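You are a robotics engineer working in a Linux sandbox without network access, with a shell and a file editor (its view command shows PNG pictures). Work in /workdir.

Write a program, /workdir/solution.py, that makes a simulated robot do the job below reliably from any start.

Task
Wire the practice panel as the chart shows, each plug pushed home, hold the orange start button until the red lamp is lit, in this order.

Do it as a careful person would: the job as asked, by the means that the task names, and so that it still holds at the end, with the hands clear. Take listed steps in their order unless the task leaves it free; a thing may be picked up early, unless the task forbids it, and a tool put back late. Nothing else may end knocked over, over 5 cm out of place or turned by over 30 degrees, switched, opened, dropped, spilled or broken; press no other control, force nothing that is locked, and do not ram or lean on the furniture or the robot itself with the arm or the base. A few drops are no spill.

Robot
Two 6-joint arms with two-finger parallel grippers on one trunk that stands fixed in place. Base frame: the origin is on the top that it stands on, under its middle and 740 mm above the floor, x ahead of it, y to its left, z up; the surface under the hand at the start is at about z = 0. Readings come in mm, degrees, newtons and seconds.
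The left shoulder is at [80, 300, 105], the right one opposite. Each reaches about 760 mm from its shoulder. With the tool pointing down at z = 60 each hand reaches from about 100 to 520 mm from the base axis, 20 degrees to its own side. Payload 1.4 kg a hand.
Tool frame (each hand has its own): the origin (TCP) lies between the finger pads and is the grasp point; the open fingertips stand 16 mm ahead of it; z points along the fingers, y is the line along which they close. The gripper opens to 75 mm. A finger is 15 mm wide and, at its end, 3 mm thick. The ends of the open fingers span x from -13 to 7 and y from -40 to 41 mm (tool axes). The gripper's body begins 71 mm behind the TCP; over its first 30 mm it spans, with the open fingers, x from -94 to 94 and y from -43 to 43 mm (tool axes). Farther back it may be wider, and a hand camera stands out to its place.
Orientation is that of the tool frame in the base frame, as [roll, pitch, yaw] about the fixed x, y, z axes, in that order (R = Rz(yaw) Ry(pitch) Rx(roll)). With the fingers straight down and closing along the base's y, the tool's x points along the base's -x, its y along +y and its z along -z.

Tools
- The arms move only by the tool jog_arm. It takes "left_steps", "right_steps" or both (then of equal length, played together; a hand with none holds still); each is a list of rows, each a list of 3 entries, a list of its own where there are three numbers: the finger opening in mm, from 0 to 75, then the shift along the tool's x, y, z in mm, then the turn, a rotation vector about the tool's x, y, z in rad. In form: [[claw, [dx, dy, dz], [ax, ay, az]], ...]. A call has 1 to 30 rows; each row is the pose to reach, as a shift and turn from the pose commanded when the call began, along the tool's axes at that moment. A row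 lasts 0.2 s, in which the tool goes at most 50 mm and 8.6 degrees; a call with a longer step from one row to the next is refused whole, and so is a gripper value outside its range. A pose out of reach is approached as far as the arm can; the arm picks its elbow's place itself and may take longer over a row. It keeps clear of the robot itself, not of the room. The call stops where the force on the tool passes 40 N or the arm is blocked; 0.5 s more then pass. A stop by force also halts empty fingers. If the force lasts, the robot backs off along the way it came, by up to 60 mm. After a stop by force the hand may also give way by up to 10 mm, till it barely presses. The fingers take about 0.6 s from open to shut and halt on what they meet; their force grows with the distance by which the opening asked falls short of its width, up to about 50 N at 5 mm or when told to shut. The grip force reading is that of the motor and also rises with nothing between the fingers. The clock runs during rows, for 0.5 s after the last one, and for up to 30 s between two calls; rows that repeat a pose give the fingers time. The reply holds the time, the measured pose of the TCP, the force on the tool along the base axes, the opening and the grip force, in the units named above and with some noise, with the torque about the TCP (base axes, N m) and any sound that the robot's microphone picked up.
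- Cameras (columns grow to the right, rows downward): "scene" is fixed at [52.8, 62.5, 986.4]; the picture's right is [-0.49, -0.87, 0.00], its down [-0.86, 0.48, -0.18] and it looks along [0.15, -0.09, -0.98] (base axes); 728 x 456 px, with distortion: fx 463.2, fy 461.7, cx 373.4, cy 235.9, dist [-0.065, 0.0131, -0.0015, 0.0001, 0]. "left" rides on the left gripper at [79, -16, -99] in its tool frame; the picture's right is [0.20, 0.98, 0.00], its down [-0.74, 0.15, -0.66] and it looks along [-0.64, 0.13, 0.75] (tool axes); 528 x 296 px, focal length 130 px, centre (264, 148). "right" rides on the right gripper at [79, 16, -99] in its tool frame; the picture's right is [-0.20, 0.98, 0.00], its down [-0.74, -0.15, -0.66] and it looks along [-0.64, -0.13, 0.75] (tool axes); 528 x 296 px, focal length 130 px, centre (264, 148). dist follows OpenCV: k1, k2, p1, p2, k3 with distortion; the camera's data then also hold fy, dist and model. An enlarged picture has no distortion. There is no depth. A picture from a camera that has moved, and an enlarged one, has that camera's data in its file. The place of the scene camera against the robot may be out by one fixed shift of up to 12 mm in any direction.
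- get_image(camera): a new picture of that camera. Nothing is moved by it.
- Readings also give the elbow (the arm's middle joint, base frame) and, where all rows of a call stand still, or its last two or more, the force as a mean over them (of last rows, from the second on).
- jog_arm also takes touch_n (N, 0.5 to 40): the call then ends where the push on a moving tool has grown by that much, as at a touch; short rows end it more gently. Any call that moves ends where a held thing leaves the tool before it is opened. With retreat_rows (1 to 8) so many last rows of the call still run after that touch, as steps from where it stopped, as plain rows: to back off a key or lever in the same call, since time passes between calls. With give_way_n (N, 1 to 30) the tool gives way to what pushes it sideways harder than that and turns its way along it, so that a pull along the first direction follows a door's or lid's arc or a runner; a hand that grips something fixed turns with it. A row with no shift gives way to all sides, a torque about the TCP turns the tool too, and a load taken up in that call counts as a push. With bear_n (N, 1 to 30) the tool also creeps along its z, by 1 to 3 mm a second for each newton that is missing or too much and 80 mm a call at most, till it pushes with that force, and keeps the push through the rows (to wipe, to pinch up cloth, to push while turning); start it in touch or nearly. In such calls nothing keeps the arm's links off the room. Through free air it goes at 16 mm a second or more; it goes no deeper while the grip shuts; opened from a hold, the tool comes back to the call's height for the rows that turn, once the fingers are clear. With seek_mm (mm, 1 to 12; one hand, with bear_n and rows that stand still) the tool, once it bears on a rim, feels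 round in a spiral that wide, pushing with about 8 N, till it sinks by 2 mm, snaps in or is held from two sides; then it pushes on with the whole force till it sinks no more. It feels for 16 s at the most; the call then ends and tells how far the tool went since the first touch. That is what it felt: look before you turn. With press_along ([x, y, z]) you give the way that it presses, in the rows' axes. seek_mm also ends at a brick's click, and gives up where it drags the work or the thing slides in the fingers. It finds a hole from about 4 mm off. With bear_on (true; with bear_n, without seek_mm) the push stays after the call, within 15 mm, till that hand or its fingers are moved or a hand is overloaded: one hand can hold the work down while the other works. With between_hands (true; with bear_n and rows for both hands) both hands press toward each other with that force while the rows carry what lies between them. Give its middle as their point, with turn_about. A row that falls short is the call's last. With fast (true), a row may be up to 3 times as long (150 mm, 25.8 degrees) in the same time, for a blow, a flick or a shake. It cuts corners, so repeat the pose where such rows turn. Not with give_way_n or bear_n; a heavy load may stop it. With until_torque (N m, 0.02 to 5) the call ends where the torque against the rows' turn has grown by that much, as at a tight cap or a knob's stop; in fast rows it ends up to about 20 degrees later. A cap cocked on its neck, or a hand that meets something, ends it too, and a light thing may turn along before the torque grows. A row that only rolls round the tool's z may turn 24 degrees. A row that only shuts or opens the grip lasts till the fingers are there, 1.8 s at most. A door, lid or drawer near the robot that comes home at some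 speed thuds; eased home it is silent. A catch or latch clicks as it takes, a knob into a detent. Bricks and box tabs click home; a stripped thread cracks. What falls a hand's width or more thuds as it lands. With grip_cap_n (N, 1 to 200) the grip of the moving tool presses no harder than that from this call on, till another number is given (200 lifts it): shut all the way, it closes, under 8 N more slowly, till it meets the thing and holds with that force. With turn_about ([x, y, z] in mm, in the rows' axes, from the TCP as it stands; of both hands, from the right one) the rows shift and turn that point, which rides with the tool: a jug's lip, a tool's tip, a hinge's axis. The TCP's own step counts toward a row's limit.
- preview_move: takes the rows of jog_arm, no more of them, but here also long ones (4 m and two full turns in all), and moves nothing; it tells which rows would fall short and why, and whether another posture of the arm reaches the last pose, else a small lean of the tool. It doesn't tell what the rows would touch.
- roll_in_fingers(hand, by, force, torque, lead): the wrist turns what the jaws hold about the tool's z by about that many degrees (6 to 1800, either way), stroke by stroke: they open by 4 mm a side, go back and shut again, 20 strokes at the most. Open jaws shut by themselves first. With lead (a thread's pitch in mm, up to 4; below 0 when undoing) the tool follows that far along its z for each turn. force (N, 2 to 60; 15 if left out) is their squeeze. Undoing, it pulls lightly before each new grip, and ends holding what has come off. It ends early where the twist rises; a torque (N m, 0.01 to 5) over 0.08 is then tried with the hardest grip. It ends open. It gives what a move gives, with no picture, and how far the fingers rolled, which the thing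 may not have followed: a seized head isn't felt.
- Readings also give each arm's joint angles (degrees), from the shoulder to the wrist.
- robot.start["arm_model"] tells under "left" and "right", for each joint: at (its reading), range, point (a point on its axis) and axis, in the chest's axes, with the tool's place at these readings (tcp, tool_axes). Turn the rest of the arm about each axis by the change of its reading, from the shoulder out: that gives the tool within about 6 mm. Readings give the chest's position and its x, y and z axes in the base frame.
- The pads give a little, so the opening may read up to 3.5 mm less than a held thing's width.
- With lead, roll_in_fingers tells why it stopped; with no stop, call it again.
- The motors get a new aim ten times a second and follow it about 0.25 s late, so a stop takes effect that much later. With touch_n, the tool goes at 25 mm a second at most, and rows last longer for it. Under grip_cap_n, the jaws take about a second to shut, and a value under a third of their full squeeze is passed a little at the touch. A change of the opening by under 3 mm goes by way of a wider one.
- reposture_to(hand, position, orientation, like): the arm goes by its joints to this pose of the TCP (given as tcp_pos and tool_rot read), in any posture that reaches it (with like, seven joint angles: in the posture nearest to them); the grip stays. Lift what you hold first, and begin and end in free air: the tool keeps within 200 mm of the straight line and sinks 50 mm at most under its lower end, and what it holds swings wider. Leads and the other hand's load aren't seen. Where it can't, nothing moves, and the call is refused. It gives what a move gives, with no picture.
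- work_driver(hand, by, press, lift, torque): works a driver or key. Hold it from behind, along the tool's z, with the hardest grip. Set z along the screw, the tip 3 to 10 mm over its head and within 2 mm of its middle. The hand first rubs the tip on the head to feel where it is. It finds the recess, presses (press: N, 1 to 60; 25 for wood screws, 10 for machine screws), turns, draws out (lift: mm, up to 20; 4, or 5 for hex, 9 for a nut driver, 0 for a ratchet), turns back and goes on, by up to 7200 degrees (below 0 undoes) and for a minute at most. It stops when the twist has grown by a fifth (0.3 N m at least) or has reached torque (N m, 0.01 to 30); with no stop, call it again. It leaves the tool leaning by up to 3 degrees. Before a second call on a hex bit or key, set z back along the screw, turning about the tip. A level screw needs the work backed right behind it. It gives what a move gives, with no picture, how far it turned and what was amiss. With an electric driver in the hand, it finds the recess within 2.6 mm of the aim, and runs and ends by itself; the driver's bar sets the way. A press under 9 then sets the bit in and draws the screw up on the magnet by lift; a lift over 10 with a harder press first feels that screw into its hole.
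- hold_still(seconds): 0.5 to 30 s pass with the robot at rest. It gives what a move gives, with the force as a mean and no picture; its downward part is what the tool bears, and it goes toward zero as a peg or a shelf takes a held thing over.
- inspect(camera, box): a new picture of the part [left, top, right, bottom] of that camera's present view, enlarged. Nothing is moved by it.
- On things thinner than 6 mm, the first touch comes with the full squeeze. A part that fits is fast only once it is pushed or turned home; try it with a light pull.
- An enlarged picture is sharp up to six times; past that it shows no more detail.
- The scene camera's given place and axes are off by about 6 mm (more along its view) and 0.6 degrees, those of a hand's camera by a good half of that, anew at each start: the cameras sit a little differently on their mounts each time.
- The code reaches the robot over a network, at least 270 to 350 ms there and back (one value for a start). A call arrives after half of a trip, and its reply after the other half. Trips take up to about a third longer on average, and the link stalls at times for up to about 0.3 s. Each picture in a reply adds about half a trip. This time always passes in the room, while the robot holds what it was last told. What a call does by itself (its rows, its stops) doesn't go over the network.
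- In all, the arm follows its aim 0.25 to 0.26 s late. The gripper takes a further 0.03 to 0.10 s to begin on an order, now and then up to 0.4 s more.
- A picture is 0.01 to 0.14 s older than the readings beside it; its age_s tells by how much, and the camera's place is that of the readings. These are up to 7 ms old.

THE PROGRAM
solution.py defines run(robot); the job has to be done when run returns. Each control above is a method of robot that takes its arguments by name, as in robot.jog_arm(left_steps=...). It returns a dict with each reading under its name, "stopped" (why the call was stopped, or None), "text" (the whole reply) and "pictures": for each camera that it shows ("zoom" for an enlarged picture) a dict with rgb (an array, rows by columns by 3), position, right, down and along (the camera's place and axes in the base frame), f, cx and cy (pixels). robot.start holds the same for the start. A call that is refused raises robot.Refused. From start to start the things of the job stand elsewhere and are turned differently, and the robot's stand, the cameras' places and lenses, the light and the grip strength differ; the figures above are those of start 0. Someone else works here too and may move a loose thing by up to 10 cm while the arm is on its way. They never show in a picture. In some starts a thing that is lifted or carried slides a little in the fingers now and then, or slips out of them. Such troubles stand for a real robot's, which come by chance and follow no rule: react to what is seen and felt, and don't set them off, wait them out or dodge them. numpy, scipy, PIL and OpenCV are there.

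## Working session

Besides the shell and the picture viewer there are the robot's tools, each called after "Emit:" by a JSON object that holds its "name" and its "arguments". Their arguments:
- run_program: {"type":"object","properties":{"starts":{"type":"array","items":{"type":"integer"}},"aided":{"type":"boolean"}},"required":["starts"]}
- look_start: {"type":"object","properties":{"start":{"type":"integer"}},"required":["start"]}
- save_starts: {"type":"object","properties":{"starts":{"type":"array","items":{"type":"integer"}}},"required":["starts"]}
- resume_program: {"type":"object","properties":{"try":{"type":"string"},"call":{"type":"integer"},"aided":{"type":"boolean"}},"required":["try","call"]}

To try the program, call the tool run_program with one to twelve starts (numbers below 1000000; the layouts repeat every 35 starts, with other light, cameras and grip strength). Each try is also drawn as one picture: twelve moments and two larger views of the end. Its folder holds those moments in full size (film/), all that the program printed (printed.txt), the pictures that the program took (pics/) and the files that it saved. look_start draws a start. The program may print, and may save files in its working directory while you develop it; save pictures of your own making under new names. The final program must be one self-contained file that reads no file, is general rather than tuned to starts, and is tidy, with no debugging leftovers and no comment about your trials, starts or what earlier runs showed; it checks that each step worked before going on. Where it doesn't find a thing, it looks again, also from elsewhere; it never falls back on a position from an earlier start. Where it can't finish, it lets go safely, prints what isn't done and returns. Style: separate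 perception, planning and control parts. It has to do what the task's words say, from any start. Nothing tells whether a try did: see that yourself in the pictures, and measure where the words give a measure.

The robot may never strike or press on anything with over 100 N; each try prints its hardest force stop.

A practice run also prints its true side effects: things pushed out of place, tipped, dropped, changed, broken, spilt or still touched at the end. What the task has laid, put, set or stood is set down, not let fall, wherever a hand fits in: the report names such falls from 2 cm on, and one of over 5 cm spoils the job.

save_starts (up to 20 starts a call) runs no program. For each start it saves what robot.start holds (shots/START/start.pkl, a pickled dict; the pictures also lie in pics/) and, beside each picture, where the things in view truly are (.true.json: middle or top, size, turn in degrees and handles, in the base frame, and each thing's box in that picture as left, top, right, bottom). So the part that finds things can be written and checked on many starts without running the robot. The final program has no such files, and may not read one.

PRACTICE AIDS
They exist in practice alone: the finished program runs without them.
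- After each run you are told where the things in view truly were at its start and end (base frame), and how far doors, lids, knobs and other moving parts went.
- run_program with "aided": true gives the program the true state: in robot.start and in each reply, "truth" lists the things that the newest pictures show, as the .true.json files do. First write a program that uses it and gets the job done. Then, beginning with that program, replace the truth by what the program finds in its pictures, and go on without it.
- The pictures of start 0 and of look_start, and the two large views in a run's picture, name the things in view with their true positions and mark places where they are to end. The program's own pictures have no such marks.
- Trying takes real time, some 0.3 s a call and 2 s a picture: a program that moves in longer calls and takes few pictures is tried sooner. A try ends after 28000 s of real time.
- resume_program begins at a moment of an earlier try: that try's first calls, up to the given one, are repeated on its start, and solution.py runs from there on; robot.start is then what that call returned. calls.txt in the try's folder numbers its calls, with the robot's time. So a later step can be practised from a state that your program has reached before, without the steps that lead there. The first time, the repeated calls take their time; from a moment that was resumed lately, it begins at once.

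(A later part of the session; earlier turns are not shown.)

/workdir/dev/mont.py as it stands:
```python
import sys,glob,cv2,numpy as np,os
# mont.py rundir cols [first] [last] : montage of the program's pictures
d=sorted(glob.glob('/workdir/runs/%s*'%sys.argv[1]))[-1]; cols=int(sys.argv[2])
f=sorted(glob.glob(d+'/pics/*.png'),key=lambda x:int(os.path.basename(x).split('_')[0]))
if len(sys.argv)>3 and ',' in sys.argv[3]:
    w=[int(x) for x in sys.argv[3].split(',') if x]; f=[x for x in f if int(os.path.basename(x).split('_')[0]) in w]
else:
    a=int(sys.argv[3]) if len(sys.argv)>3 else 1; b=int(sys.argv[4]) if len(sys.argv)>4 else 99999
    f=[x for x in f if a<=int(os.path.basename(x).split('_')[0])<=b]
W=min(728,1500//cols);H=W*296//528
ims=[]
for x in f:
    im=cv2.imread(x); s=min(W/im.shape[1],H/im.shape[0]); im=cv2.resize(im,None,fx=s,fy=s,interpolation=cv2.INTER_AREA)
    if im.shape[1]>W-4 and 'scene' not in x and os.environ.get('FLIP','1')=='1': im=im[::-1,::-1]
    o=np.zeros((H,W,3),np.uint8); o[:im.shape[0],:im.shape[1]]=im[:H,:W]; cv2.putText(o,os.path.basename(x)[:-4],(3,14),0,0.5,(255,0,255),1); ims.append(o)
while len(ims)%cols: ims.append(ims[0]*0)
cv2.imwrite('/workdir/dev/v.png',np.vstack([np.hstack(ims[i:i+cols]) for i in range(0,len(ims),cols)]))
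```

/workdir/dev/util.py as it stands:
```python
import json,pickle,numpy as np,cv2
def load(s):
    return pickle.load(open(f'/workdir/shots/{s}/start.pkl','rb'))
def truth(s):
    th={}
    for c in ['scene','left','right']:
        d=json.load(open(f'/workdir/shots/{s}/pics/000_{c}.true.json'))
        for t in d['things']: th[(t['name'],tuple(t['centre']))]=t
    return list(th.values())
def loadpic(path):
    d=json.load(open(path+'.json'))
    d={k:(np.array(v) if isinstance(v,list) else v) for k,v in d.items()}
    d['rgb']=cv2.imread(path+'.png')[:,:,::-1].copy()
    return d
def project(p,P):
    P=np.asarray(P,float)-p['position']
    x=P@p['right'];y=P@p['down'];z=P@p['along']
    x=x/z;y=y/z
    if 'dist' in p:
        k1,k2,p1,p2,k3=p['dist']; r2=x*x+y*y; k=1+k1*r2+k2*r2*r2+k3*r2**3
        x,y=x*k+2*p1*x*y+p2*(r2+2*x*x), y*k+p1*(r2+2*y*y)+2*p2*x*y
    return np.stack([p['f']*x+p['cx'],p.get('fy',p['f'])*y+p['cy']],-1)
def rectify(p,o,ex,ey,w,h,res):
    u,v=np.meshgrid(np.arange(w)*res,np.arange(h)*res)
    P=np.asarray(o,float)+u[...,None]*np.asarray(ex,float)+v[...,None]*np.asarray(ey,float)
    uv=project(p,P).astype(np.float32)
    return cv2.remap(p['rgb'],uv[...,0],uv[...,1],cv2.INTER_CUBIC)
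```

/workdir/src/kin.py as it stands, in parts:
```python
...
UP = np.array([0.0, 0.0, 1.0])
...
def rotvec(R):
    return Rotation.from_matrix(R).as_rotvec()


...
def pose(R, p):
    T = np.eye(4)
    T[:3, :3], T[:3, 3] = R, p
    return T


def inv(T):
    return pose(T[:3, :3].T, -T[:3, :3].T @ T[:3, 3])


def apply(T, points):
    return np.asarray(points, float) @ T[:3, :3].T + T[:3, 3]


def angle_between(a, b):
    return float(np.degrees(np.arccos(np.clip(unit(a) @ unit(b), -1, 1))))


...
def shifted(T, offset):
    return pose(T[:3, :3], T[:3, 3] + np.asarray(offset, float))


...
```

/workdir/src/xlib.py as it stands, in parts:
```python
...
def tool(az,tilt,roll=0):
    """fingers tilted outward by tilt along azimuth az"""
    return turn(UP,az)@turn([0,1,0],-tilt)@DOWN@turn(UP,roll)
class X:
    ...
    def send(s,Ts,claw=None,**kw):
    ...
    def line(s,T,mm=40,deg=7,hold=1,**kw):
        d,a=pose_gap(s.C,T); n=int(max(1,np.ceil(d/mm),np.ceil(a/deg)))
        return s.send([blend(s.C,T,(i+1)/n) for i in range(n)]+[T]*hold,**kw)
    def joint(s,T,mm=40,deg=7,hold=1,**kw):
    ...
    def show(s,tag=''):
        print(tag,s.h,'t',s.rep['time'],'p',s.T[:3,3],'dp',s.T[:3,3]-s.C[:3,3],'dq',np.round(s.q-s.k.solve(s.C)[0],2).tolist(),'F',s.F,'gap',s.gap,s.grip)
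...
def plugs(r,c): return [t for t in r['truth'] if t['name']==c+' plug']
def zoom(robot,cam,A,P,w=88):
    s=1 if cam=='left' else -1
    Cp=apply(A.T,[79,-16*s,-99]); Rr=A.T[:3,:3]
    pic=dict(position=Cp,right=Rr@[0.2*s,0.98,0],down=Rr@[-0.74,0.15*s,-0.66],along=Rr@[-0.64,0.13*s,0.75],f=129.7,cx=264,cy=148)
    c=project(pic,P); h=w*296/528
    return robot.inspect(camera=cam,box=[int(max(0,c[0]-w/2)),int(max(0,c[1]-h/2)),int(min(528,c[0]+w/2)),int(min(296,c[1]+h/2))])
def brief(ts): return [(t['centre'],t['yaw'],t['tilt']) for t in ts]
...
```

Emit:
{"name": "resume_program", "arguments": {"try": "006_start34", "call": 8, "aided": true}}

```text
start 34: the program ran to its end; ended at 46 s after 32 calls; force stops 0; side effects: panel red lead b is still touched; picture: runs/014_start34/film.png
truly, at the start (base frame, mm): red lead middle [353.0, 325.0, 3.0]; red plug middle [234.0, 353.0, 6.0], turned -92.0 degrees; red plug middle [233.0, 305.0, 6.0], turned -92.0 degrees; yellow lead middle [268.0, 200.0, 3.0]; yellow plug middle [149.0, 226.0, 6.0], turned -91.0 degrees; yellow plug middle [149.0, 178.0, 6.0], turned -91.0 degrees; green lead middle [286.0, -258.0, 3.0]; green plug middle [195.0, -178.0, 6.0], turned -120.0 degrees; green plug middle [171.0, -220.0, 6.0], turned -120.0 degrees; blue lead middle [476.0, -323.0, 3.0]; blue plug middle [367.0, -263.0, 6.0], turned -101.0 degrees; blue plug middle [361.0, -316.0, 6.0], turned -96.0 degrees; orange start button middle [333.0, -15.0, 62.0], slid to -0.0 (shut 0.0, open 4.0); red run lamp middle [333.0, -65.0, 58.0], turned -90.0 degrees; red pointer knob middle [400.0, 445.0, 16.0], turned -90.0 degrees; steel thumb nut middle [315.0, 485.0, 7.0], turned -90.0 degrees
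truly, at the end (base frame, mm): red lead middle [352.0, 304.0, 29.0]; red plug middle [233.0, 359.0, 6.0], turned -98.0 degrees; red plug middle [283.0, 205.0, 47.0], turned -17.0 degrees; yellow lead middle [268.0, 200.0, 3.0]; yellow plug middle [149.0, 226.0, 6.0], turned -91.0 degrees; yellow plug middle [149.0, 178.0, 6.0], turned -91.0 degrees; green lead middle [286.0, -258.0, 3.0]; green plug middle [195.0, -178.0, 6.0], turned -120.0 degrees; green plug middle [171.0, -220.0, 6.0], turned -120.0 degrees; blue lead middle [476.0, -323.0, 3.0]; blue plug middle [367.0, -263.0, 6.0], turned -101.0 degrees; blue plug middle [361.0, -316.0, 6.0], turned -96.0 degrees; orange start button middle [333.0, -15.0, 62.0], slid to -0.0 (shut 0.0, open 4.0); red run lamp middle [333.0, -65.0, 58.0], turned -90.0 degrees; orange jog button middle [333.0, 37.0, 62.0], slid to -0.0 (shut 0.0, open 4.0); wiring chart middle [542.0, -72.0, 133.0], turned -89.0 degrees
truly, parts that move: orange start button slides from 0 (shut) to 4 (open) mm: -0 at the start, -0 to -0 on the way, -0 at the end; orange jog button slides from 0 (shut) to 4 (open) mm: -0 at the start, -0 to -0 on the way, -0 at the end
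-0.4, -0.7] F [0.  1.1 0.8] gap 11.7 18.6
    [([287.0, 192.0, 50.0], -17.0, 54)] [ 3.9 -0.4 21. ] [('orange start button', [333.0, -15.0, 62.0])]
 left t 26.6 p [285.3 189.8  71.3] dp [ 2.8 -0.2  9.3] dq [-0.42, -1.32, -0.88, 0.57, -0.4, -0.72] F [-0.2 -0.1  0.1] gap 11.7 18.1
    [([286.0, 187.0, 50.0], -17.0, 54)] [ 4.1 -0.9 21.1] [('orange start button', [333.0, -15.0, 62.0])]
 left t 28.6 p [283.8 184.4  71.3] dp [ 2.8 -0.6  9.3] dq [-0.44, -1.42, -0.79, 0.47, -0.39, -0.74] F [-0.9  1.6  0.2] gap 11.7 18.5
    [([284.0, 182.0, 50.0], -17.0, 54)] [ 3.9 -0.3 21.1] [('orange start button', [333.0, -15.0, 62.0])]
 left t 30.5 p [282.7 182.4  70.8] dp [3.2 2.4 8.8] dq [-0.65, -1.55, -0.67, 0.47, 0.21, -0.85] F [-1.1  1.9  0.7] gap 11.7 18.5
    [([284.0, 181.0, 49.0], -17.0, 54)] [ 2.9 -1.1 21.7] [('orange start button', [333.0, -15.0, 62.0])]
 left t 32.6 p [281.3 181.1  69.9] dp [3.3 6.1 7.9] dq [-0.75, -1.49, -0.54, 0.68, 1.22, -0.76] F [-0.5  3.6 -1. ] gap 11.7 18.5
    [([283.0, 180.0, 48.0], -17.0, 52)] [ 2.8 -1.4 21.8] [('orange start button', [333.0, -15.0, 62.0])]
 left t 34.6 p [279.7 180.1  68.8] dp [ 3.2 10.1  6.8] dq [-0.95, -1.46, -0.38, 0.99, 2.23, -0.77] F [ 0.1  3.8 -0.9] gap 11.7 18.7
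    [([281.0, 180.0, 47.0], -17.0, 51)] [ 2.4 -0.9 21.7] [('orange start button', [333.0, -15.0, 62.0])]
 left t 36.5 p [278.5 178.9  68. ] dp [ 3.5 13.9  6. ] dq [-1.05, -1.66, -0.19, 1.2, 3.25, -0.76] F [-0.1  5.5 -0.4] gap 11.7 18.6
    [([280.0, 180.0, 46.0], -17.0, 50)] [ 1.6 -0.7 22. ] [('orange start button', [333.0, -15.0, 62.0])]
 left t 38.6 p [275.8 177.2  65.9] dp [ 2.3 17.2  3.9] dq [-1.13, -1.28, -0.09, 1.51, 3.86, -0.85] F [ 0.5  4.6 -0.5] gap 11.7 18.4
    [([278.0, 179.0, 44.0], -17.0, 49)] [ 1.  -1.4 22. ] [('orange start button', [333.0, -15.0, 62.0])]
 left t 40.5 p [274.7 176.1  66. ] dp [ 2.7 21.1  4. ] dq [-1.31, -1.52, 0.04, 1.82, 4.78, -0.84] F [-1.1  5.6 -1.5] gap 11.7 18.5
    [([277.0, 178.0, 44.0], -17.0, 48)] [ 1.3 -1.5 22.1] [('orange start button', [333.0, -15.0, 62.0])]
 left t 42.7 p [283.6 206.7  68.6] dp [1.6 1.7 6.6] dq [0.31, -0.41, -1.29, 1.45, 1.21, 0.42] F [ 1.3 -1.5  0.9] gap 11.7 18.2
    [([284.0, 205.0, 47.0], -17.0, 52)] [ 3.8 -0.8 21.3] [('orange start button', [333.0, -15.0, 62.0])]
 left t 45.0 p [283.5 206.6  68.5] dp [1.5 1.6 6.5] dq [0.31, -0.41, -1.29, 1.45, 1.21, 0.42] F [ 1.3 -0.8  0.4] gap 11.3 53.9
    [([283.0, 205.0, 47.0], -17.0, 52)] [ 4.   0.1 21.2] [('orange start button', [333.0, -15.0, 62.0])]
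```

```bash
cd /workdir && cat runs/014_start34/printed.txt | cut -c1-150 | head -12; python dev/mont.py 014 4
```

```text
 left t 15.1 p [291.6 214.5  71.9] dp [ 1.6 -0.5  9.9] dq [-0.23, -1.29, -1.0, 1.09, -0.28, -0.31] F [-0.4 -0.9  1.7] gap 11.3 54.1
    [([292.0, 212.0, 50.0], -17.0, 54)] [ 4.1 -0.7 21.7] [('orange start button', [333.0, -15.0, 62.0])]
 left t 17.4 p [291.5 214.4  71.8] dp [ 1.5 -0.6  9.8] dq [-0.23, -1.29, -1.0, 1.09, -0.28, -0.31] F [0.2 0.4 1. ] gap 11.7 18.5
 left t 18.9 p [290.5 210.2  71.6] dp [2.  0.2 9.6] dq [-0.45, -1.27, -1.02, 0.98, -0.29, -0.63] F [1.1 0.4 1.4] gap 11.7 18.9
    [([291.0, 208.0, 50.0], -17.0, 54)] [ 3.7 -0.7 21.4] [('orange start button', [333.0, -15.0, 62.0])]
 left t 20.9 p [289.4 205.   71.4] dp [2.4 0.  9.4] dq [-0.37, -1.27, -1.02, 0.88, -0.39, -0.65] F [0.4 0.2 0.5] gap 11.7 18.6
    [([290.0, 202.0, 50.0], -17.0, 54)] [ 4.4 -1.  21.1] [('orange start button', [333.0, -15.0, 62.0])]
 left t 22.8 p [288.  199.3  71.4] dp [ 2.5 -0.7  9.4] dq [-0.29, -1.3, -1.0, 0.77, -0.4, -0.57] F [-0.5  0.9  0.4] gap 11.7 18.4
    [([288.0, 197.0, 50.0], -17.0, 54)] [ 3.9 -0.2 21.2] [('orange start button', [333.0, -15.0, 62.0])]
 left t 24.6 p [286.8 194.4  71.2] dp [ 2.8 -0.6  9.2] dq [-0.3, -1.35, -0.95, 0.67, -0.4, -0.7] F [0.  1.1 0.8] gap 11.7 18.6
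    [([287.0, 192.0, 50.0], -17.0, 54)] [ 3.9 -0.4 21. ] [('orange start button', [333.0, -15.0, 62.0])]
 left t 26.6 p [285.3 189.8  71.3] dp [ 2.8 -0.2  9.3] dq [-0.42, -1.32, -0.88, 0.57, -0.4, -0.72] F [-0.2 -0.1  0.1] gap 11.7 18.1
```

View /workdir/dev/v.png

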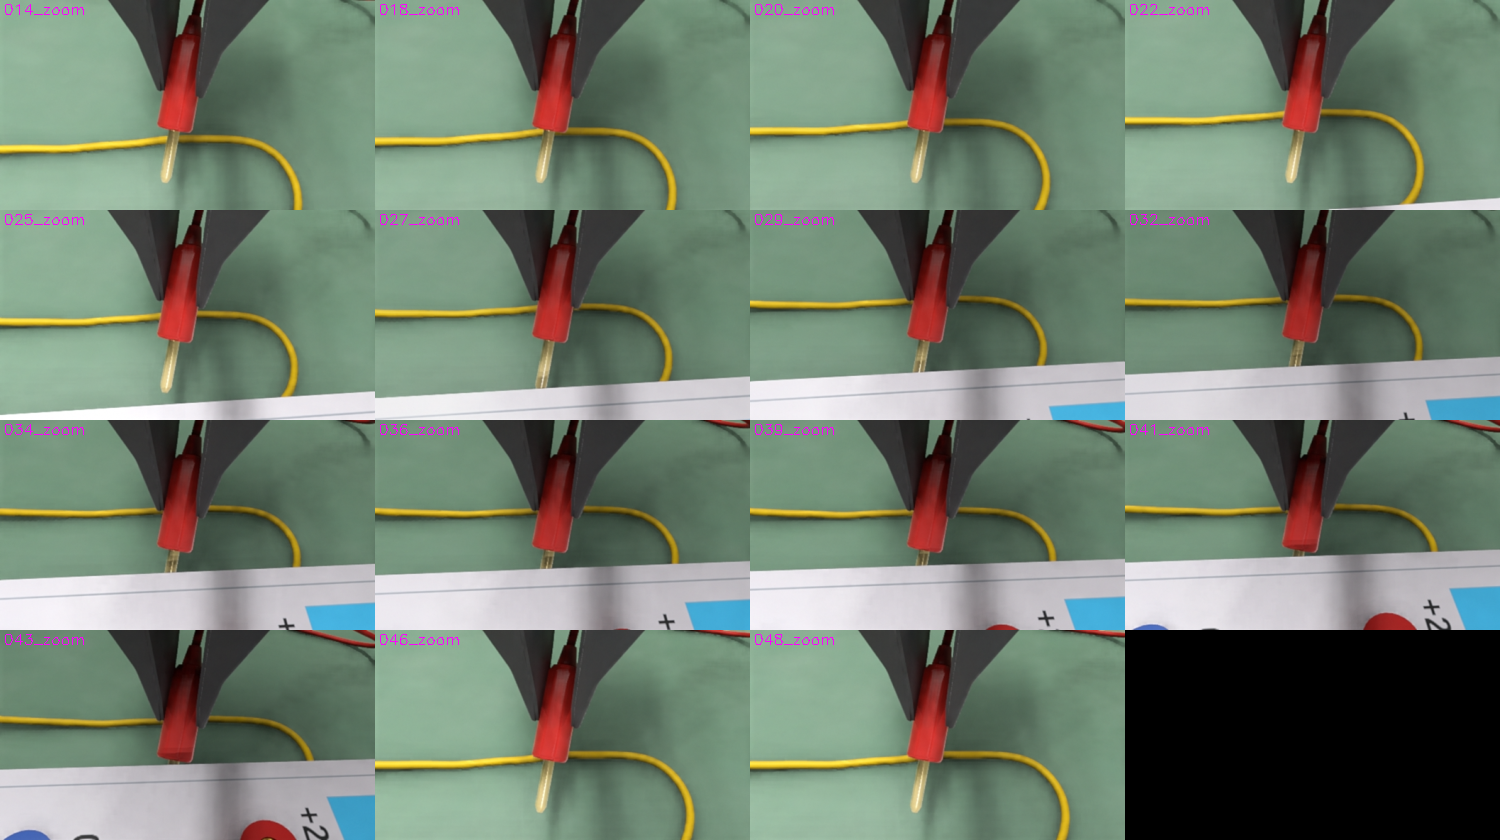

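```bash
cd /workdir && cat > solution.py <<'E'
import sys; sys.path.insert(0,'/workdir/src')
from xlib import *
def run(robot):
    L=X(robot,'left'); L.claw=0
    def held():
        r=zoom(robot,'left',L,apply(L.T,[10,0,20]),132); ps=plugs(r,'red'); p=min(ps,key=lambda t:np.linalg.norm(np.array(t['centre'])-L.T[:3,3])); 
        print('   ',brief([p]),apply(inv(L.T),p['centre']), 'tooltilt %.1f'%angle_between(L.T[:3,2],-UP))
    Rt=tool(72,5)
    L.joint(pose(Rt,[290,215,90])); L.line(pose(Rt,[285,195,50]),hold=2); L.show(); held()
    L.send([L.C]*5,grip_cap_n=2); L.show(); held()
    for i in range(9):
        L.line(shifted(L.C,[-1.5,-5,0]),hold=2); L.show(); held()
    L.line(shifted(L.C,[10,50,0]),hold=2); L.show(); held()
    L.send([L.C]*5,grip_cap_n=200); L.show(); held()
E
```

```text
(no output)
```

Emit:
{"name": "resume_program", "arguments": {"try": "006_start34", "call": 8, "aided": true}}

```text
start 34: the program ran to its end; ended at 40 s after 27 calls; force stops 0; side effects: panel red lead b is still touched; panel red lead is still touched; picture: runs/015_start34/film.png
truly, at the start (base frame, mm): red lead middle [353.0, 325.0, 3.0]; red plug middle [234.0, 353.0, 6.0], turned -92.0 degrees; red plug middle [233.0, 305.0, 6.0], turned -92.0 degrees; yellow lead middle [268.0, 200.0, 3.0]; yellow plug middle [149.0, 226.0, 6.0], turned -91.0 degrees; yellow plug middle [149.0, 178.0, 6.0], turned -91.0 degrees; green lead middle [286.0, -258.0, 3.0]; green plug middle [195.0, -178.0, 6.0], turned -120.0 degrees; green plug middle [171.0, -220.0, 6.0], turned -120.0 degrees; blue lead middle [476.0, -323.0, 3.0]; blue plug middle [367.0, -263.0, 6.0], turned -101.0 degrees; blue plug middle [361.0, -316.0, 6.0], turned -96.0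 degrees; orange start button middle [333.0, -15.0, 62.0], slid to -0.0 (shut 0.0, open 4.0); red run lamp middle [333.0, -65.0, 58.0], turned -90.0 degrees; red pointer knob middle [400.0, 445.0, 16.0], turned -90.0 degrees; steel thumb nut middle [315.0, 485.0, 7.0], turned -90.0 degrees
truly, at the end (base frame, mm): red lead middle [347.0, 293.0, 29.0]; red plug middle [233.0, 360.0, 6.0], turned -107.0 degrees; red plug middle [285.0, 206.0, 29.0], turned -16.0 degrees; yellow lead middle [268.0, 200.0, 3.0]; yellow plug middle [149.0, 226.0, 6.0], turned -91.0 degrees; yellow plug middle [149.0, 178.0, 6.0], turned -91.0 degrees; green lead middle [286.0, -258.0, 3.0]; green plug middle [195.0, -178.0, 6.0], turned -120.0 degrees; green plug middle [171.0, -220.0, 6.0], turned -120.0 degrees; blue lead middle [476.0, -323.0, 3.0]; blue plug middle [367.0, -263.0, 6.0], turned -101.0 degrees; blue plug middle [361.0, -316.0, 6.0], turned -96.0 degrees; orange start button middle [333.0, -15.0, 62.0], slid to -0.0 (shut 0.0, open 4.0); red run lamp middle [333.0, -65.0, 58.0], turned -90.0 degrees; orange jog button middle [333.0, 37.0, 62.0], slid to -0.0 (shut 0.0, open 4.0); wiring chart middle [542.0, -72.0, 133.0], turned -89.0 degrees
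truly, parts that move: orange start button slides from 0 (shut) to 4 (open) mm: -0 at the start, -0 to -0 on the way, -0 at the end; orange jog button slides from 0 (shut) to 4 (open) mm: -0 at the start, -0 to -0 on the way, -0 at the end
.28, -0.4, -0.52] F [-0.6 -0.4  1.8] gap 11.3 54.1
    [([288.0, 193.0, 40.0], -17.0, 54)] [ 3.4 -0.9 21.5] tooltilt 4.8
 left t 17.6 p [286.8 195.3  60. ] dp [ 1.8  0.3 10. ] dq [-0.33, -1.41, -1.09, 1.28, -0.2, -0.42] F [0.4 0.4 1.7] gap 11.9 6.2
    [([287.0, 193.0, 39.0], -17.0, 54)] [ 3.9 -0.5 20.8] tooltilt 4.9
 left t 19.5 p [285.5 189.8  59.7] dp [ 2.  -0.2  9.7] dq [-0.34, -1.38, -1.02, 1.07, -0.2, -0.54] F [-0.7  0.4  0.5] gap 11.9 6.0
    [([286.0, 188.0, 38.0], -17.0, 54)] [ 3.4 -0.6 21.5] tooltilt 4.9
 left t 21.4 p [283.9 185.   59.5] dp [1.9 0.  9.5] dq [-0.25, -1.38, -0.92, 0.97, -0.19, -0.55] F [-0.3  1.2  0.4] gap 11.9 5.4
    [([284.0, 183.0, 38.0], -17.0, 54)] [ 3.6 -0.3 21.3] tooltilt 4.9
 left t 23.3 p [282.8 181.6  58.9] dp [2.3 1.6 8.9] dq [-0.56, -1.4, -0.81, 0.88, 0.01, -0.67] F [-0.4  1.9 -0.7] gap 11.9 5.6
    [([284.0, 180.0, 37.0], -17.0, 54)] [ 3.  -1.1 21.8] tooltilt 5.1
 left t 25.3 p [282.1 180.   57.7] dp [3.1 5.  7.7] dq [-0.76, -1.35, -0.67, 0.88, 0.92, -0.87] F [-0.2  2.7  0.2] gap 11.9 5.4
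    [([283.0, 180.0, 36.0], -17.0, 53)] [ 2.  -0.4 21.6] tooltilt 6.0
 left t 27.2 p [280.6 178.7  57.2] dp [3.1 8.7 7.2] dq [-0.86, -1.52, -0.51, 1.08, 1.83, -0.77] F [0.5 4.  0.1] gap 11.9 5.7
    [([282.0, 179.0, 35.0], -17.0, 51)] [ 1.9 -0.9 22.1] tooltilt 6.9
 left t 29.1 p [277.  175.2  55.2] dp [ 1.  10.2  5.2] dq [-0.75, -1.21, -0.33, 1.49, 2.25, -0.57] F [-0.7  2.7  0. ] gap 11.9 4.7
    [([279.0, 177.0, 32.0], -16.0, 45)] [ 0.6 -1.2 23.3] tooltilt 7.2
 left t 31.1 p [274.6 170.3  54.8] dp [ 0.1 10.3  4.8] dq [-0.63, -1.33, -0.22, 1.5, 2.26, -0.55] F [-1.3  2.7  0. ] gap 11.9 5.0
    [([277.0, 175.0, 30.0], -16.0, 36)] [-2.1 -0.8 25.3] tooltilt 7.2
 left t 33.1 p [273.3 166.   54.4] dp [ 0.3 11.   4.4] dq [-0.7, -1.26, -0.09, 1.5, 2.28, -0.63] F [-2.2  2.3 -1.6] gap 11.9 4.5
    [([276.0, 172.0, 29.0], -16.0, 30)] [-3.3 -0.6 26. ] tooltilt 7.2
 left t 35.1 p [272.1 163.1  54.4] dp [ 0.6 13.1  4.4] dq [-1.07, -1.32, -0.14, 1.81, 2.49, -0.4] F [-0.9  4.6 -2.4] gap 11.9 4.7
    [([276.0, 171.0, 28.0], -16.0, 26)] [-5.2 -1.4 27.3] tooltilt 7.5
 left t 37.2 p [283.6 202.2  55.7] dp [2.1 2.2 5.7] dq [0.23, -0.21, -1.31, 1.47, 1.3, 0.55] F [ 2.7 -0.9  1.1] gap 11.9 4.9
    [([285.0, 207.0, 29.0], -16.0, 27)] [-2.   0.1 27.1] tooltilt 6.3
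 left t 39.5 p [282.8 201.4  55.8] dp [1.3 1.4 5.8] dq [0.03, -0.41, -1.11, 1.37, 0.7, 0.45] F [ 1.8 -1.9  0. ] gap 11.1 54.2
    [([285.0, 206.0, 29.0], -16.0, 28)] [-2.4 -0.6 27.2] tooltilt 5.7
```

```bash
cd /workdir && cat runs/015_start34/printed.txt | cut -c1-150 | head -12; python dev/mont.py 015 4
```

```text
 left t 15.3 p [287.2 195.   61.7] dp [ 2.2  0.  11.7] dq [-0.43, -1.61, -1.09, 1.28, -0.4, -0.52] F [-0.6 -0.4  1.8] gap 11.3 54.1
    [([288.0, 193.0, 40.0], -17.0, 54)] [ 3.4 -0.9 21.5] tooltilt 4.8
 left t 17.6 p [286.8 195.3  60. ] dp [ 1.8  0.3 10. ] dq [-0.33, -1.41, -1.09, 1.28, -0.2, -0.42] F [0.4 0.4 1.7] gap 11.9 6.2
    [([287.0, 193.0, 39.0], -17.0, 54)] [ 3.9 -0.5 20.8] tooltilt 4.9
 left t 19.5 p [285.5 189.8  59.7] dp [ 2.  -0.2  9.7] dq [-0.34, -1.38, -1.02, 1.07, -0.2, -0.54] F [-0.7  0.4  0.5] gap 11.9 6.0
    [([286.0, 188.0, 38.0], -17.0, 54)] [ 3.4 -0.6 21.5] tooltilt 4.9
 left t 21.4 p [283.9 185.   59.5] dp [1.9 0.  9.5] dq [-0.25, -1.38, -0.92, 0.97, -0.19, -0.55] F [-0.3  1.2  0.4] gap 11.9 5.4
    [([284.0, 183.0, 38.0], -17.0, 54)] [ 3.6 -0.3 21.3] tooltilt 4.9
 left t 23.3 p [282.8 181.6  58.9] dp [2.3 1.6 8.9] dq [-0.56, -1.4, -0.81, 0.88, 0.01, -0.67] F [-0.4  1.9 -0.7] gap 11.9 5.6
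    [([284.0, 180.0, 37.0], -17.0, 54)] [ 3.  -1.1 21.8] tooltilt 5.1
 left t 25.3 p [282.1 180.   57.7] dp [3.1 5.  7.7] dq [-0.76, -1.35, -0.67, 0.88, 0.92, -0.87] F [-0.2  2.7  0.2] gap 11.9 5.4
    [([283.0, 180.0, 36.0], -17.0, 53)] [ 2.  -0.4 21.6] tooltilt 6.0
```

View /workdir/dev/v.png

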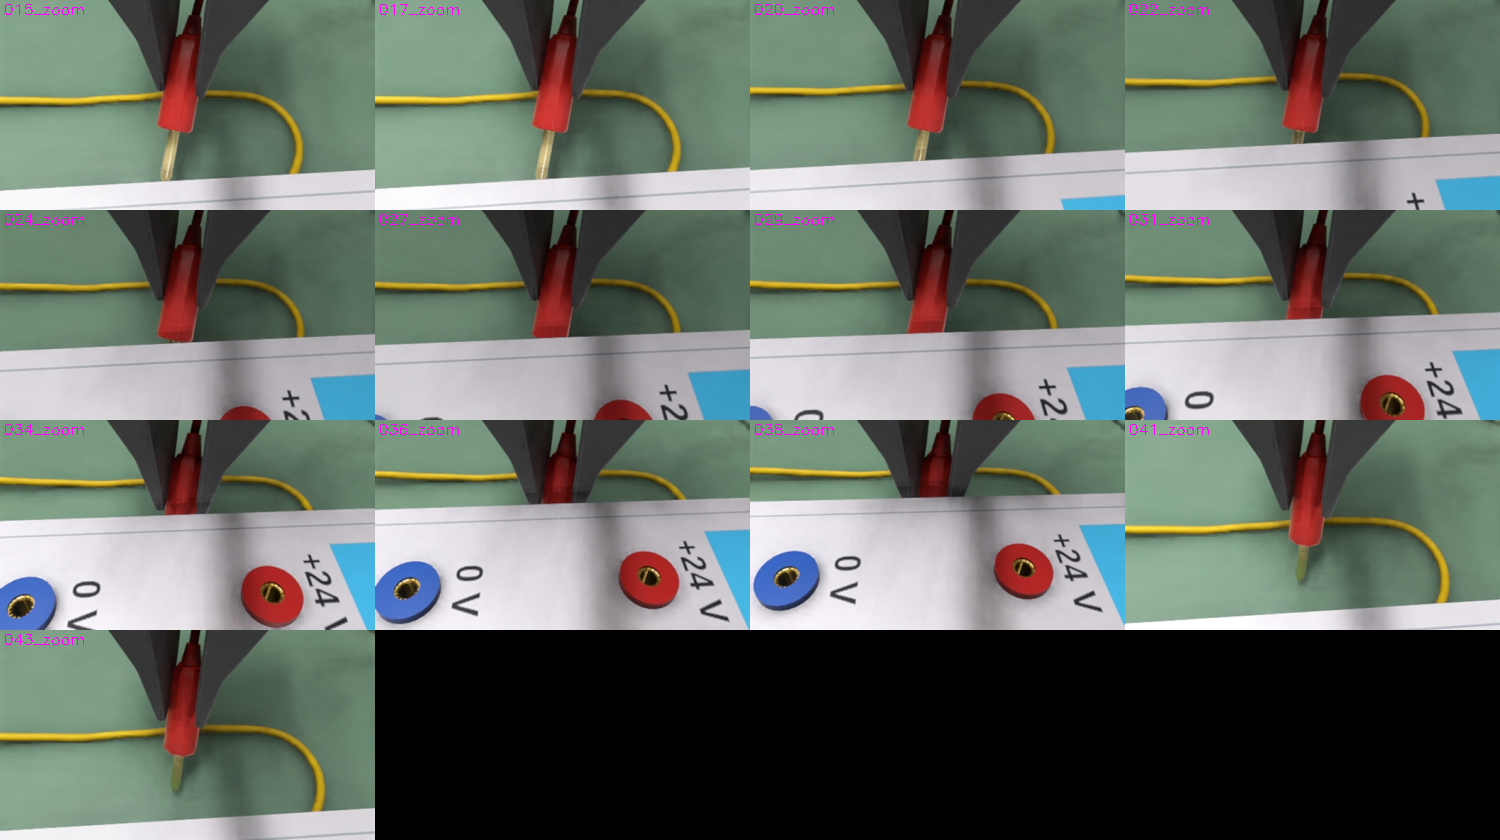

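```bash
cd /workdir
cat > solution.py <<'E'
import sys; sys.path.insert(0,'/workdir/src')
from xlib import *
def run(robot):
    L=X(robot,'left'); L.claw=0; L.C=shifted(L.C,[-1.3,-1.4,-5.8])
    def held(w=132):
        r=zoom(robot,'left',L,apply(L.T,[10,0,40]),w); ps=plugs(r,'red'); p=min(ps,key=lambda t:np.linalg.norm(np.array(t['centre'])-L.T[:3,3])); 
        y,t=np.radians([p['yaw'],p['tilt']]); 
        print('   ',brief([p]),apply(inv(L.T),p['centre']), 'tooltilt %.1f'%angle_between(L.T[:3,2],-UP)); return np.array(p['centre'])
    S=np.array([297,86,55.])
    Rt=tool(-20,33)
    L.line(shifted(L.C,[0,0,80]))
    L.joint(pose(Rt,S+[0,0,26+15]-Rt@[-2.4,-0.6,27.2]),hold=2); L.show()
    along=(Rt.T@-UP).tolist()
    for off in [(2.5,0),(-2.5,0),(0,2.5),(0,-2.5),(-3,3),(3,-3)]:
        for k in range(2):
            c=held(); L.line(shifted(L.C,S+[*off,26+6]-c),hold=2)
        c=held(); print('offset',off,c-S)
        T0=L.T.copy()
        L.send([L.C]*5,bear_n=10,seek_mm=5,press_along=along); L.show(); print('   rot',np.degrees(rotvec(L.T[:3,:3]@T0[:3,:3].T)),L.M*10); held()
        L.line(shifted(T0,[0,0,15]),mm=8,hold=2); L.show()
E
```

```text
(no output)
```

Emit:
{"name": "resume_program", "arguments": {"try": "015_start34", "call": 27, "aided": true}}

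```text
start 34: the program ran to its end; ended at 177 s after 50 calls; force stops 0; side effects: panel red lead b is still touched; picture: runs/016_start34/film.png
truly, at the start (base frame, mm): red lead middle [353.0, 325.0, 3.0]; red plug middle [234.0, 353.0, 6.0], turned -92.0 degrees; red plug middle [233.0, 305.0, 6.0], turned -92.0 degrees; yellow lead middle [268.0, 200.0, 3.0]; yellow plug middle [149.0, 226.0, 6.0], turned -91.0 degrees; yellow plug middle [149.0, 178.0, 6.0], turned -91.0 degrees; green lead middle [286.0, -258.0, 3.0]; green plug middle [195.0, -178.0, 6.0], turned -120.0 degrees; green plug middle [171.0, -220.0, 6.0], turned -120.0 degrees; blue lead middle [476.0, -323.0, 3.0]; blue plug middle [367.0, -263.0, 6.0], turned -101.0 degrees; blue plug middle [361.0, -316.0, 6.0], turned -96.0 degrees; orange start button middle [333.0, -15.0, 62.0], slid to -0.0 (shut 0.0, open 4.0); red run lamp middle [333.0, -65.0, 58.0], turned -90.0 degrees; red pointer knob middle [400.0, 445.0, 16.0], turned -90.0 degrees; steel thumb nut middle [315.0, 485.0, 7.0], turned -90.0 degrees
truly, at the end (base frame, mm): red lead middle [341.0, 162.0, 38.0]; red plug middle [260.0, 305.0, 6.0], turned -145.0 degrees; red plug middle [261.0, 85.0, 73.0], turned -99.0 degrees; yellow lead middle [268.0, 200.0, 3.0]; yellow plug middle [149.0, 226.0, 6.0], turned -91.0 degrees; yellow plug middle [149.0, 178.0, 6.0], turned -91.0 degrees; green lead middle [286.0, -258.0, 3.0]; green plug middle [195.0, -178.0, 6.0], turned -120.0 degrees; green plug middle [171.0, -220.0, 6.0], turned -120.0 degrees; blue lead middle [476.0, -323.0, 3.0]; blue plug middle [367.0, -263.0, 6.0], turned -101.0 degrees; blue plug middle [361.0, -316.0, 6.0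], turned -96.0 degrees; orange start button middle [333.0, -15.0, 62.0], slid to -0.0 (shut 0.0, open 4.0); red run lamp middle [333.0, -65.0, 58.0], turned -90.0 degrees; orange jog button middle [333.0, 37.0, 62.0], slid to -0.0 (shut 0.0, open 4.0); wiring chart middle [542.0, -72.0, 133.0], turned -89.0 degrees
truly, parts that move: orange start button slides from 0 (shut) to 4 (open) mm: -0 at the start, -0 to -0 on the way, -0 at the end; orange jog button slides from 0 (shut) to 4 (open) mm: -0 at the start, -0 to -0 on the way, -0 at the end
-0.1, -1.0, -0.2]']
 left t 100.4 p [292.6  82.9  73.1] dp [-25.7   5.9 -49.5] dq [4.97, -5.32, 17.49, -14.79, 5.9, 4.0] F [3.  1.4 9.3] gap 11.5 2.1
   rot [-0.4 -4.3  1.1] [ 0.6  0.4 -0.8]
    [([294.0, 89.0, 76.0], -106.0, 43)] [-1.4  6.2 -2.8] tooltilt 38.2
 left t 103.1 p [289.3  83.2  71.9] dp [ -5.3  -4.2 -30.6] dq [5.44, -4.72, 15.24, -18.54, 8.99, 4.37] F [ 2.5  3.  12.5] gap 11.5 2.4
    [([292.0, 90.0, 75.0], -104.0, 36)] [-2.9  7.1 -2. ] tooltilt 44.5
    [([291.0, 90.0, 75.0], -104.0, 37)] [-1.9  7.3 -2.2] tooltilt 43.4
    [([287.0, 89.0, 75.0], -104.0, 40)] [-1.   6.6 -1.9] tooltilt 40.3
offset (0, -2.5) [-10.   3.  20.]
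   ! None ['the left tool went since the first touch: [-0.1, -1.1, 0.2]']
 left t 124.9 p [285.4  81.8  73.3] dp [-20.2   7.4 -53.2] dq [4.39, -5.35, 18.76, -17.08, 5.75, 3.15] F [2.3 0.8 8.4] gap 11.6 2.7
   rot [-0.3  0.9 -1.3] [ 1.2  0.1 -0.6]
    [([287.0, 88.0, 76.0], -106.0, 41)] [-1.5  6.3 -2.5] tooltilt 39.6
 left t 127.8 p [280.6  81.2  66.8] dp [ -4.9  -1.3 -21.2] dq [6.52, -4.03, 14.04, -18.34, 11.82, 3.58] F [-7.   7.7 22.3] gap 11.5 5.0
    [([284.0, 88.0, 74.0], -102.0, 36)] [-6.9  7.2 -3.2] tooltilt 52.4
    [([285.0, 85.0, 74.0], -102.0, 39)] [-5.2  4.9 -3.3] tooltilt 51.3
    [([286.0, 86.0, 74.0], -103.0, 42)] [-2.   5.2 -1.3] tooltilt 49.3
offset (-3, 3) [-11.   0.  19.]
   ! None ['the left tool went since the first touch: [-2.1, -0.3, 0.2]']
 left t 149.1 p [282.   81.   72.3] dp [-22.5  -6.5 -41.7] dq [5.93, -7.38, 20.65, -22.77, 5.09, 5.01] F [-3.8 -0.1 11.8] gap 11.5 3.3
   rot [-2.4 -0.3 -0.9] [ 1.3 -0.6  1.3]
    [([283.0, 86.0, 74.0], -104.0, 41)] [-1.4  4.8 -1.8] tooltilt 50.5
 left t 151.9 p [276.   79.4  66.7] dp [ -8.2  -1.5 -20.4] dq [6.8, -3.83, 17.4, -25.68, 11.69, 5.4] F [-0.1  4.7 15.1] gap 11.5 3.3
    [([279.0, 87.0, 74.0], -100.0, 36)] [-8.4  6.4 -2.9] tooltilt 63.4
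    [([283.0, 85.0, 73.0], -102.0, 41)] [-6.8  5.  -5.1] tooltilt 60.9
    [([284.0, 85.0, 73.0], -104.0, 45)] [-4.7  4.1 -5.6] tooltilt 56.9
offset (3, -3) [-13.  -1.  18.]
   ! None ['the left tool went since the first touch: [-0.4, -0.2, -0.2]']
 left t 173.5 p [283.3  78.3  69.3] dp [-38.9   3.4 -44.8] dq [8.71, -8.09, 22.62, -22.42, 9.1, 7.09] F [ 0.3 -1.7  6.9] gap 11.4 2.7
   rot [-1.9 -1.7  2.3] [ 1.  -0.6  0.2]
    [([283.0, 85.0, 73.0], -102.0, 44)] [-3.   5.7 -4.2] tooltilt 59.2
 left t 176.5 p [256.7  75.5  63.3] dp [-27.8  -4.  -18.4] dq [12.34, -1.7, 18.43, -28.42, 16.54, 10.25] F [ 8.4  1.3 11.7] gap 11.5 3.2
```

```bash
cd /workdir && cat runs/016_start34/printed.txt | sed 's/\[.the left tool went/WENT/; s/.stopped in row.*//' | cut -c1-220; python dev/mont.py 016 4
```

```text
 left t 37.4 p [283.5  86.8 126.4] dp [ 2.1 -5.5  8.9] dq [-0.93, 0.53, -2.3, 1.21, -2.18, 0.74] F [ 1.3 -1.6  1.1] gap 12.0 4.4
    [([293.0, 88.0, 100.0], -107.0, 11)] [ 6.9  5.4 26.7] tooltilt 32.7
    [([298.0, 83.0, 94.0], -107.0, 10)] [ 6.9  4.1 25.8] tooltilt 34.0
    [([299.0, 85.0, 87.0], -107.0, 10)] [ 7.1  3.1 25.1] tooltilt 33.9
offset (2.5, 0) [ 2. -1. 32.]
   !
 left t 49.4 p [309.2  78.4  73.5] dp [0. 0. 0.] dq [-0.06, -0.09, 0.1, -0.11, -0.07, 0.01] F [-0.3 -0.3  0.5] gap 11.6 2.5
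   rot [-1.9 -5.   1. ] [ 0.  -0.5  0.2]
    [([306.0, 84.0, 75.0], -107.0, 23)] [ 2.7  4.2 -4.4] tooltilt 39.2
 left t 52.7 p [290.9  88.4 119.1] dp [ 0.2  2.6 -7.8] dq [-0.23, 0.67, 0.84, -0.54, 0.12, -0.3] F [-0.7  0.5 -1.1] gap 11.6 2.7
    [([288.0, 94.0, 121.0], -107.0, 28)] [ 2.8  4.2 -4.2] tooltilt 33.0
    [([295.0, 86.0, 99.0], -107.0, 27)] [ 1.8  5.1 -4.7] tooltilt 34.0
    [([294.0, 86.0, 86.0], -107.0, 27)] [ 2.1  4.8 -4.5] tooltilt 33.8
offset (-2.5, 0) [-3.  0. 31.]
   ! None WENT since the first touch: [3.4, -3.4, -2.9]']
 left t 75.1 p [298.5  75.3  70.9] dp [  1.8  -2.5 -10. ] dq [1.92, -3.38, 8.21, -11.19, 3.99, 1.18] F [ 2.1 -1.1  6.6] gap 11.6 2.1
   rot [-3.3 -6.4  1.2] [ 1.3 -0.1  0. ]
    [([300.0, 82.0, 73.0], -107.0, 37)] [-1.   6.7 -2.4] tooltilt 41.0
 left t 77.5 p [293.8  78.4  74.1] dp [ -2.5  -1.6 -24.5] dq [2.0, -2.97, 10.51, -12.75, 3.14, 1.39] F [ 2.5 -0.2  1.2] gap 11.5 1.8
    [([294.0, 85.0, 76.0], -107.0, 38)] [ 0.1  6.2 -3. ] tooltilt 39.6
    [([278.0, 95.0, 74.0], -108.0, 43)] [ 0.3  3.8 -2.8] tooltilt 34.6
    [([293.0, 91.0, 90.0], -108.0, 44)] [ 0.8  2.8 -3.7] tooltilt 34.1
offset (0, 2.5) [-4.  5. 35.]
   ! None WENT since the first touch: [-0.1, -1.0, -0.2]']
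 left t 100.4 p [292.6  82.9  73.1] dp [-25.7   5.9 -49.5] dq [4.97, -5.32, 17.49, -14.79, 5.9, 4.0] F [3.  1.4 9.3] gap 11.5 2.1
   rot [-0.4 -4.3  1.1] [ 0.6  0.4 -0.8]
    [([294.0, 89.0, 76.0], -106.0, 43)] [-1.4  6.2 -2.8] tooltilt 38.2
 left t 103.1 p [289.3  83.2  71.9] dp [ -5.3  -4.2 -30.6] dq [5.44, -4.72, 15.24, -18.54, 8.99, 4.37] F [ 2.5  3.  12.5] gap 11.5 2.4
    [([292.0, 90.0, 75.0], -104.0, 36)] [-2.9  7.1 -2. ] tooltilt 44.5
    [([291.0, 90.0, 75.0], -104.0, 37)] [-1.9  7.3 -2.2] tooltilt 43.4
    [([287.0, 89.0, 75.0], -104.0, 40)] [-1.   6.6 -1.9] tooltilt 40.3
offset (0, -2.5) [-10.   3.  20.]
   ! None WENT since the first touch: [-0.1, -1.1, 0.2]']
 left t 124.9 p [285.4  81.8  73.3] dp [-20.2   7.4 -53.2] dq [4.39, -5.35, 18.76, -17.08, 5.75, 3.15] F [2.3 0.8 8.4] gap 11.6 2.7
   rot [-0.3  0.9 -1.3] [ 1.2  0.1 -0.6]
    [([287.0, 88.0, 76.0], -106.0, 41)] [-1.5  6.3 -2.5] tooltilt 39.6
 left t 127.8 p [280.6  81.2  66.8] dp [ -4.9  -1.3 -21.2] dq [6.52, -4.03, 14.04, -18.34, 11.82, 3.58] F [-7.   7.7 22.3] gap 11.5 5.0
    [([284.0, 88.0, 74.0], -102.0, 36)] [-6.9  7.2 -3.2] tooltilt 52.4
    [([285.0, 85.0, 74.0], -102.0, 39)] [-5.2  4.9 -3.3] tooltilt 51.3
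    [([286.0, 86.0, 74.0], -103.0, 42)] [-2.   5.2 -1.3] tooltilt 49.3
offset (-3, 3) [-11.   0.  19.]
   ! None WENT since the first touch: [-2.1, -0.3, 0.2]']
 left t 149.1 p [282.   81.   72.3] dp [-22.5  -6.5 -41.7] dq [5.93, -7.38, 20.65, -22.77, 5.09, 5.01] F [-3.8 -0.1 11.8] gap 11.5 3.3
   rot [-2.4 -0.3 -0.9] [ 1.3 -0.6  1.3]
    [([283.0, 86.0, 74.0], -104.0, 41)] [-1.4  4.8 -1.8] tooltilt 50.5
 left t 151.9 p [276.   79.4  66.7] dp [ -8.2  -1.5 -20.4] dq [6.8, -3.83, 17.4, -25.68, 11.69, 5.4] F [-0.1  4.7 15.1] gap 11.5 3.3
    [([279.0, 87.0, 74.0], -100.0, 36)] [-8.4  6.4 -2.9] tooltilt 63.4
    [([283.0, 85.0, 73.0], -102.0, 41)] [-6.8  5.  -5.1] tooltilt 60.9
    [([284.0, 85.0, 73.0], -104.0, 45)] [-4.7  4.1 -5.6] tooltilt 56.9
offset (3, -3) [-13.  -1.  18.]
   ! None WENT since the first touch: [-0.4, -0.2, -0.2]']
 left t 173.5 p [283.3  78.3  69.3] dp [-38.9   3.4 -44.8] dq [8.71, -8.09, 22.62, -22.42, 9.1, 7.09] F [ 0.3 -1.7  6.9] gap 11.4 2.7
   rot [-1.9 -1.7  2.3] [ 1.  -0.6  0.2]
    [([283.0, 85.0, 73.0], -102.0, 44)] [-3.   5.7 -4.2] tooltilt 59.2
 left t 176.5 p [256.7  75.5  63.3] dp [-27.8  -4.  -18.4] dq [12.34, -1.7, 18.43, -28.42, 16.54, 10.25] F [ 8.4  1.3 11.7] gap 11.5 3.2
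```

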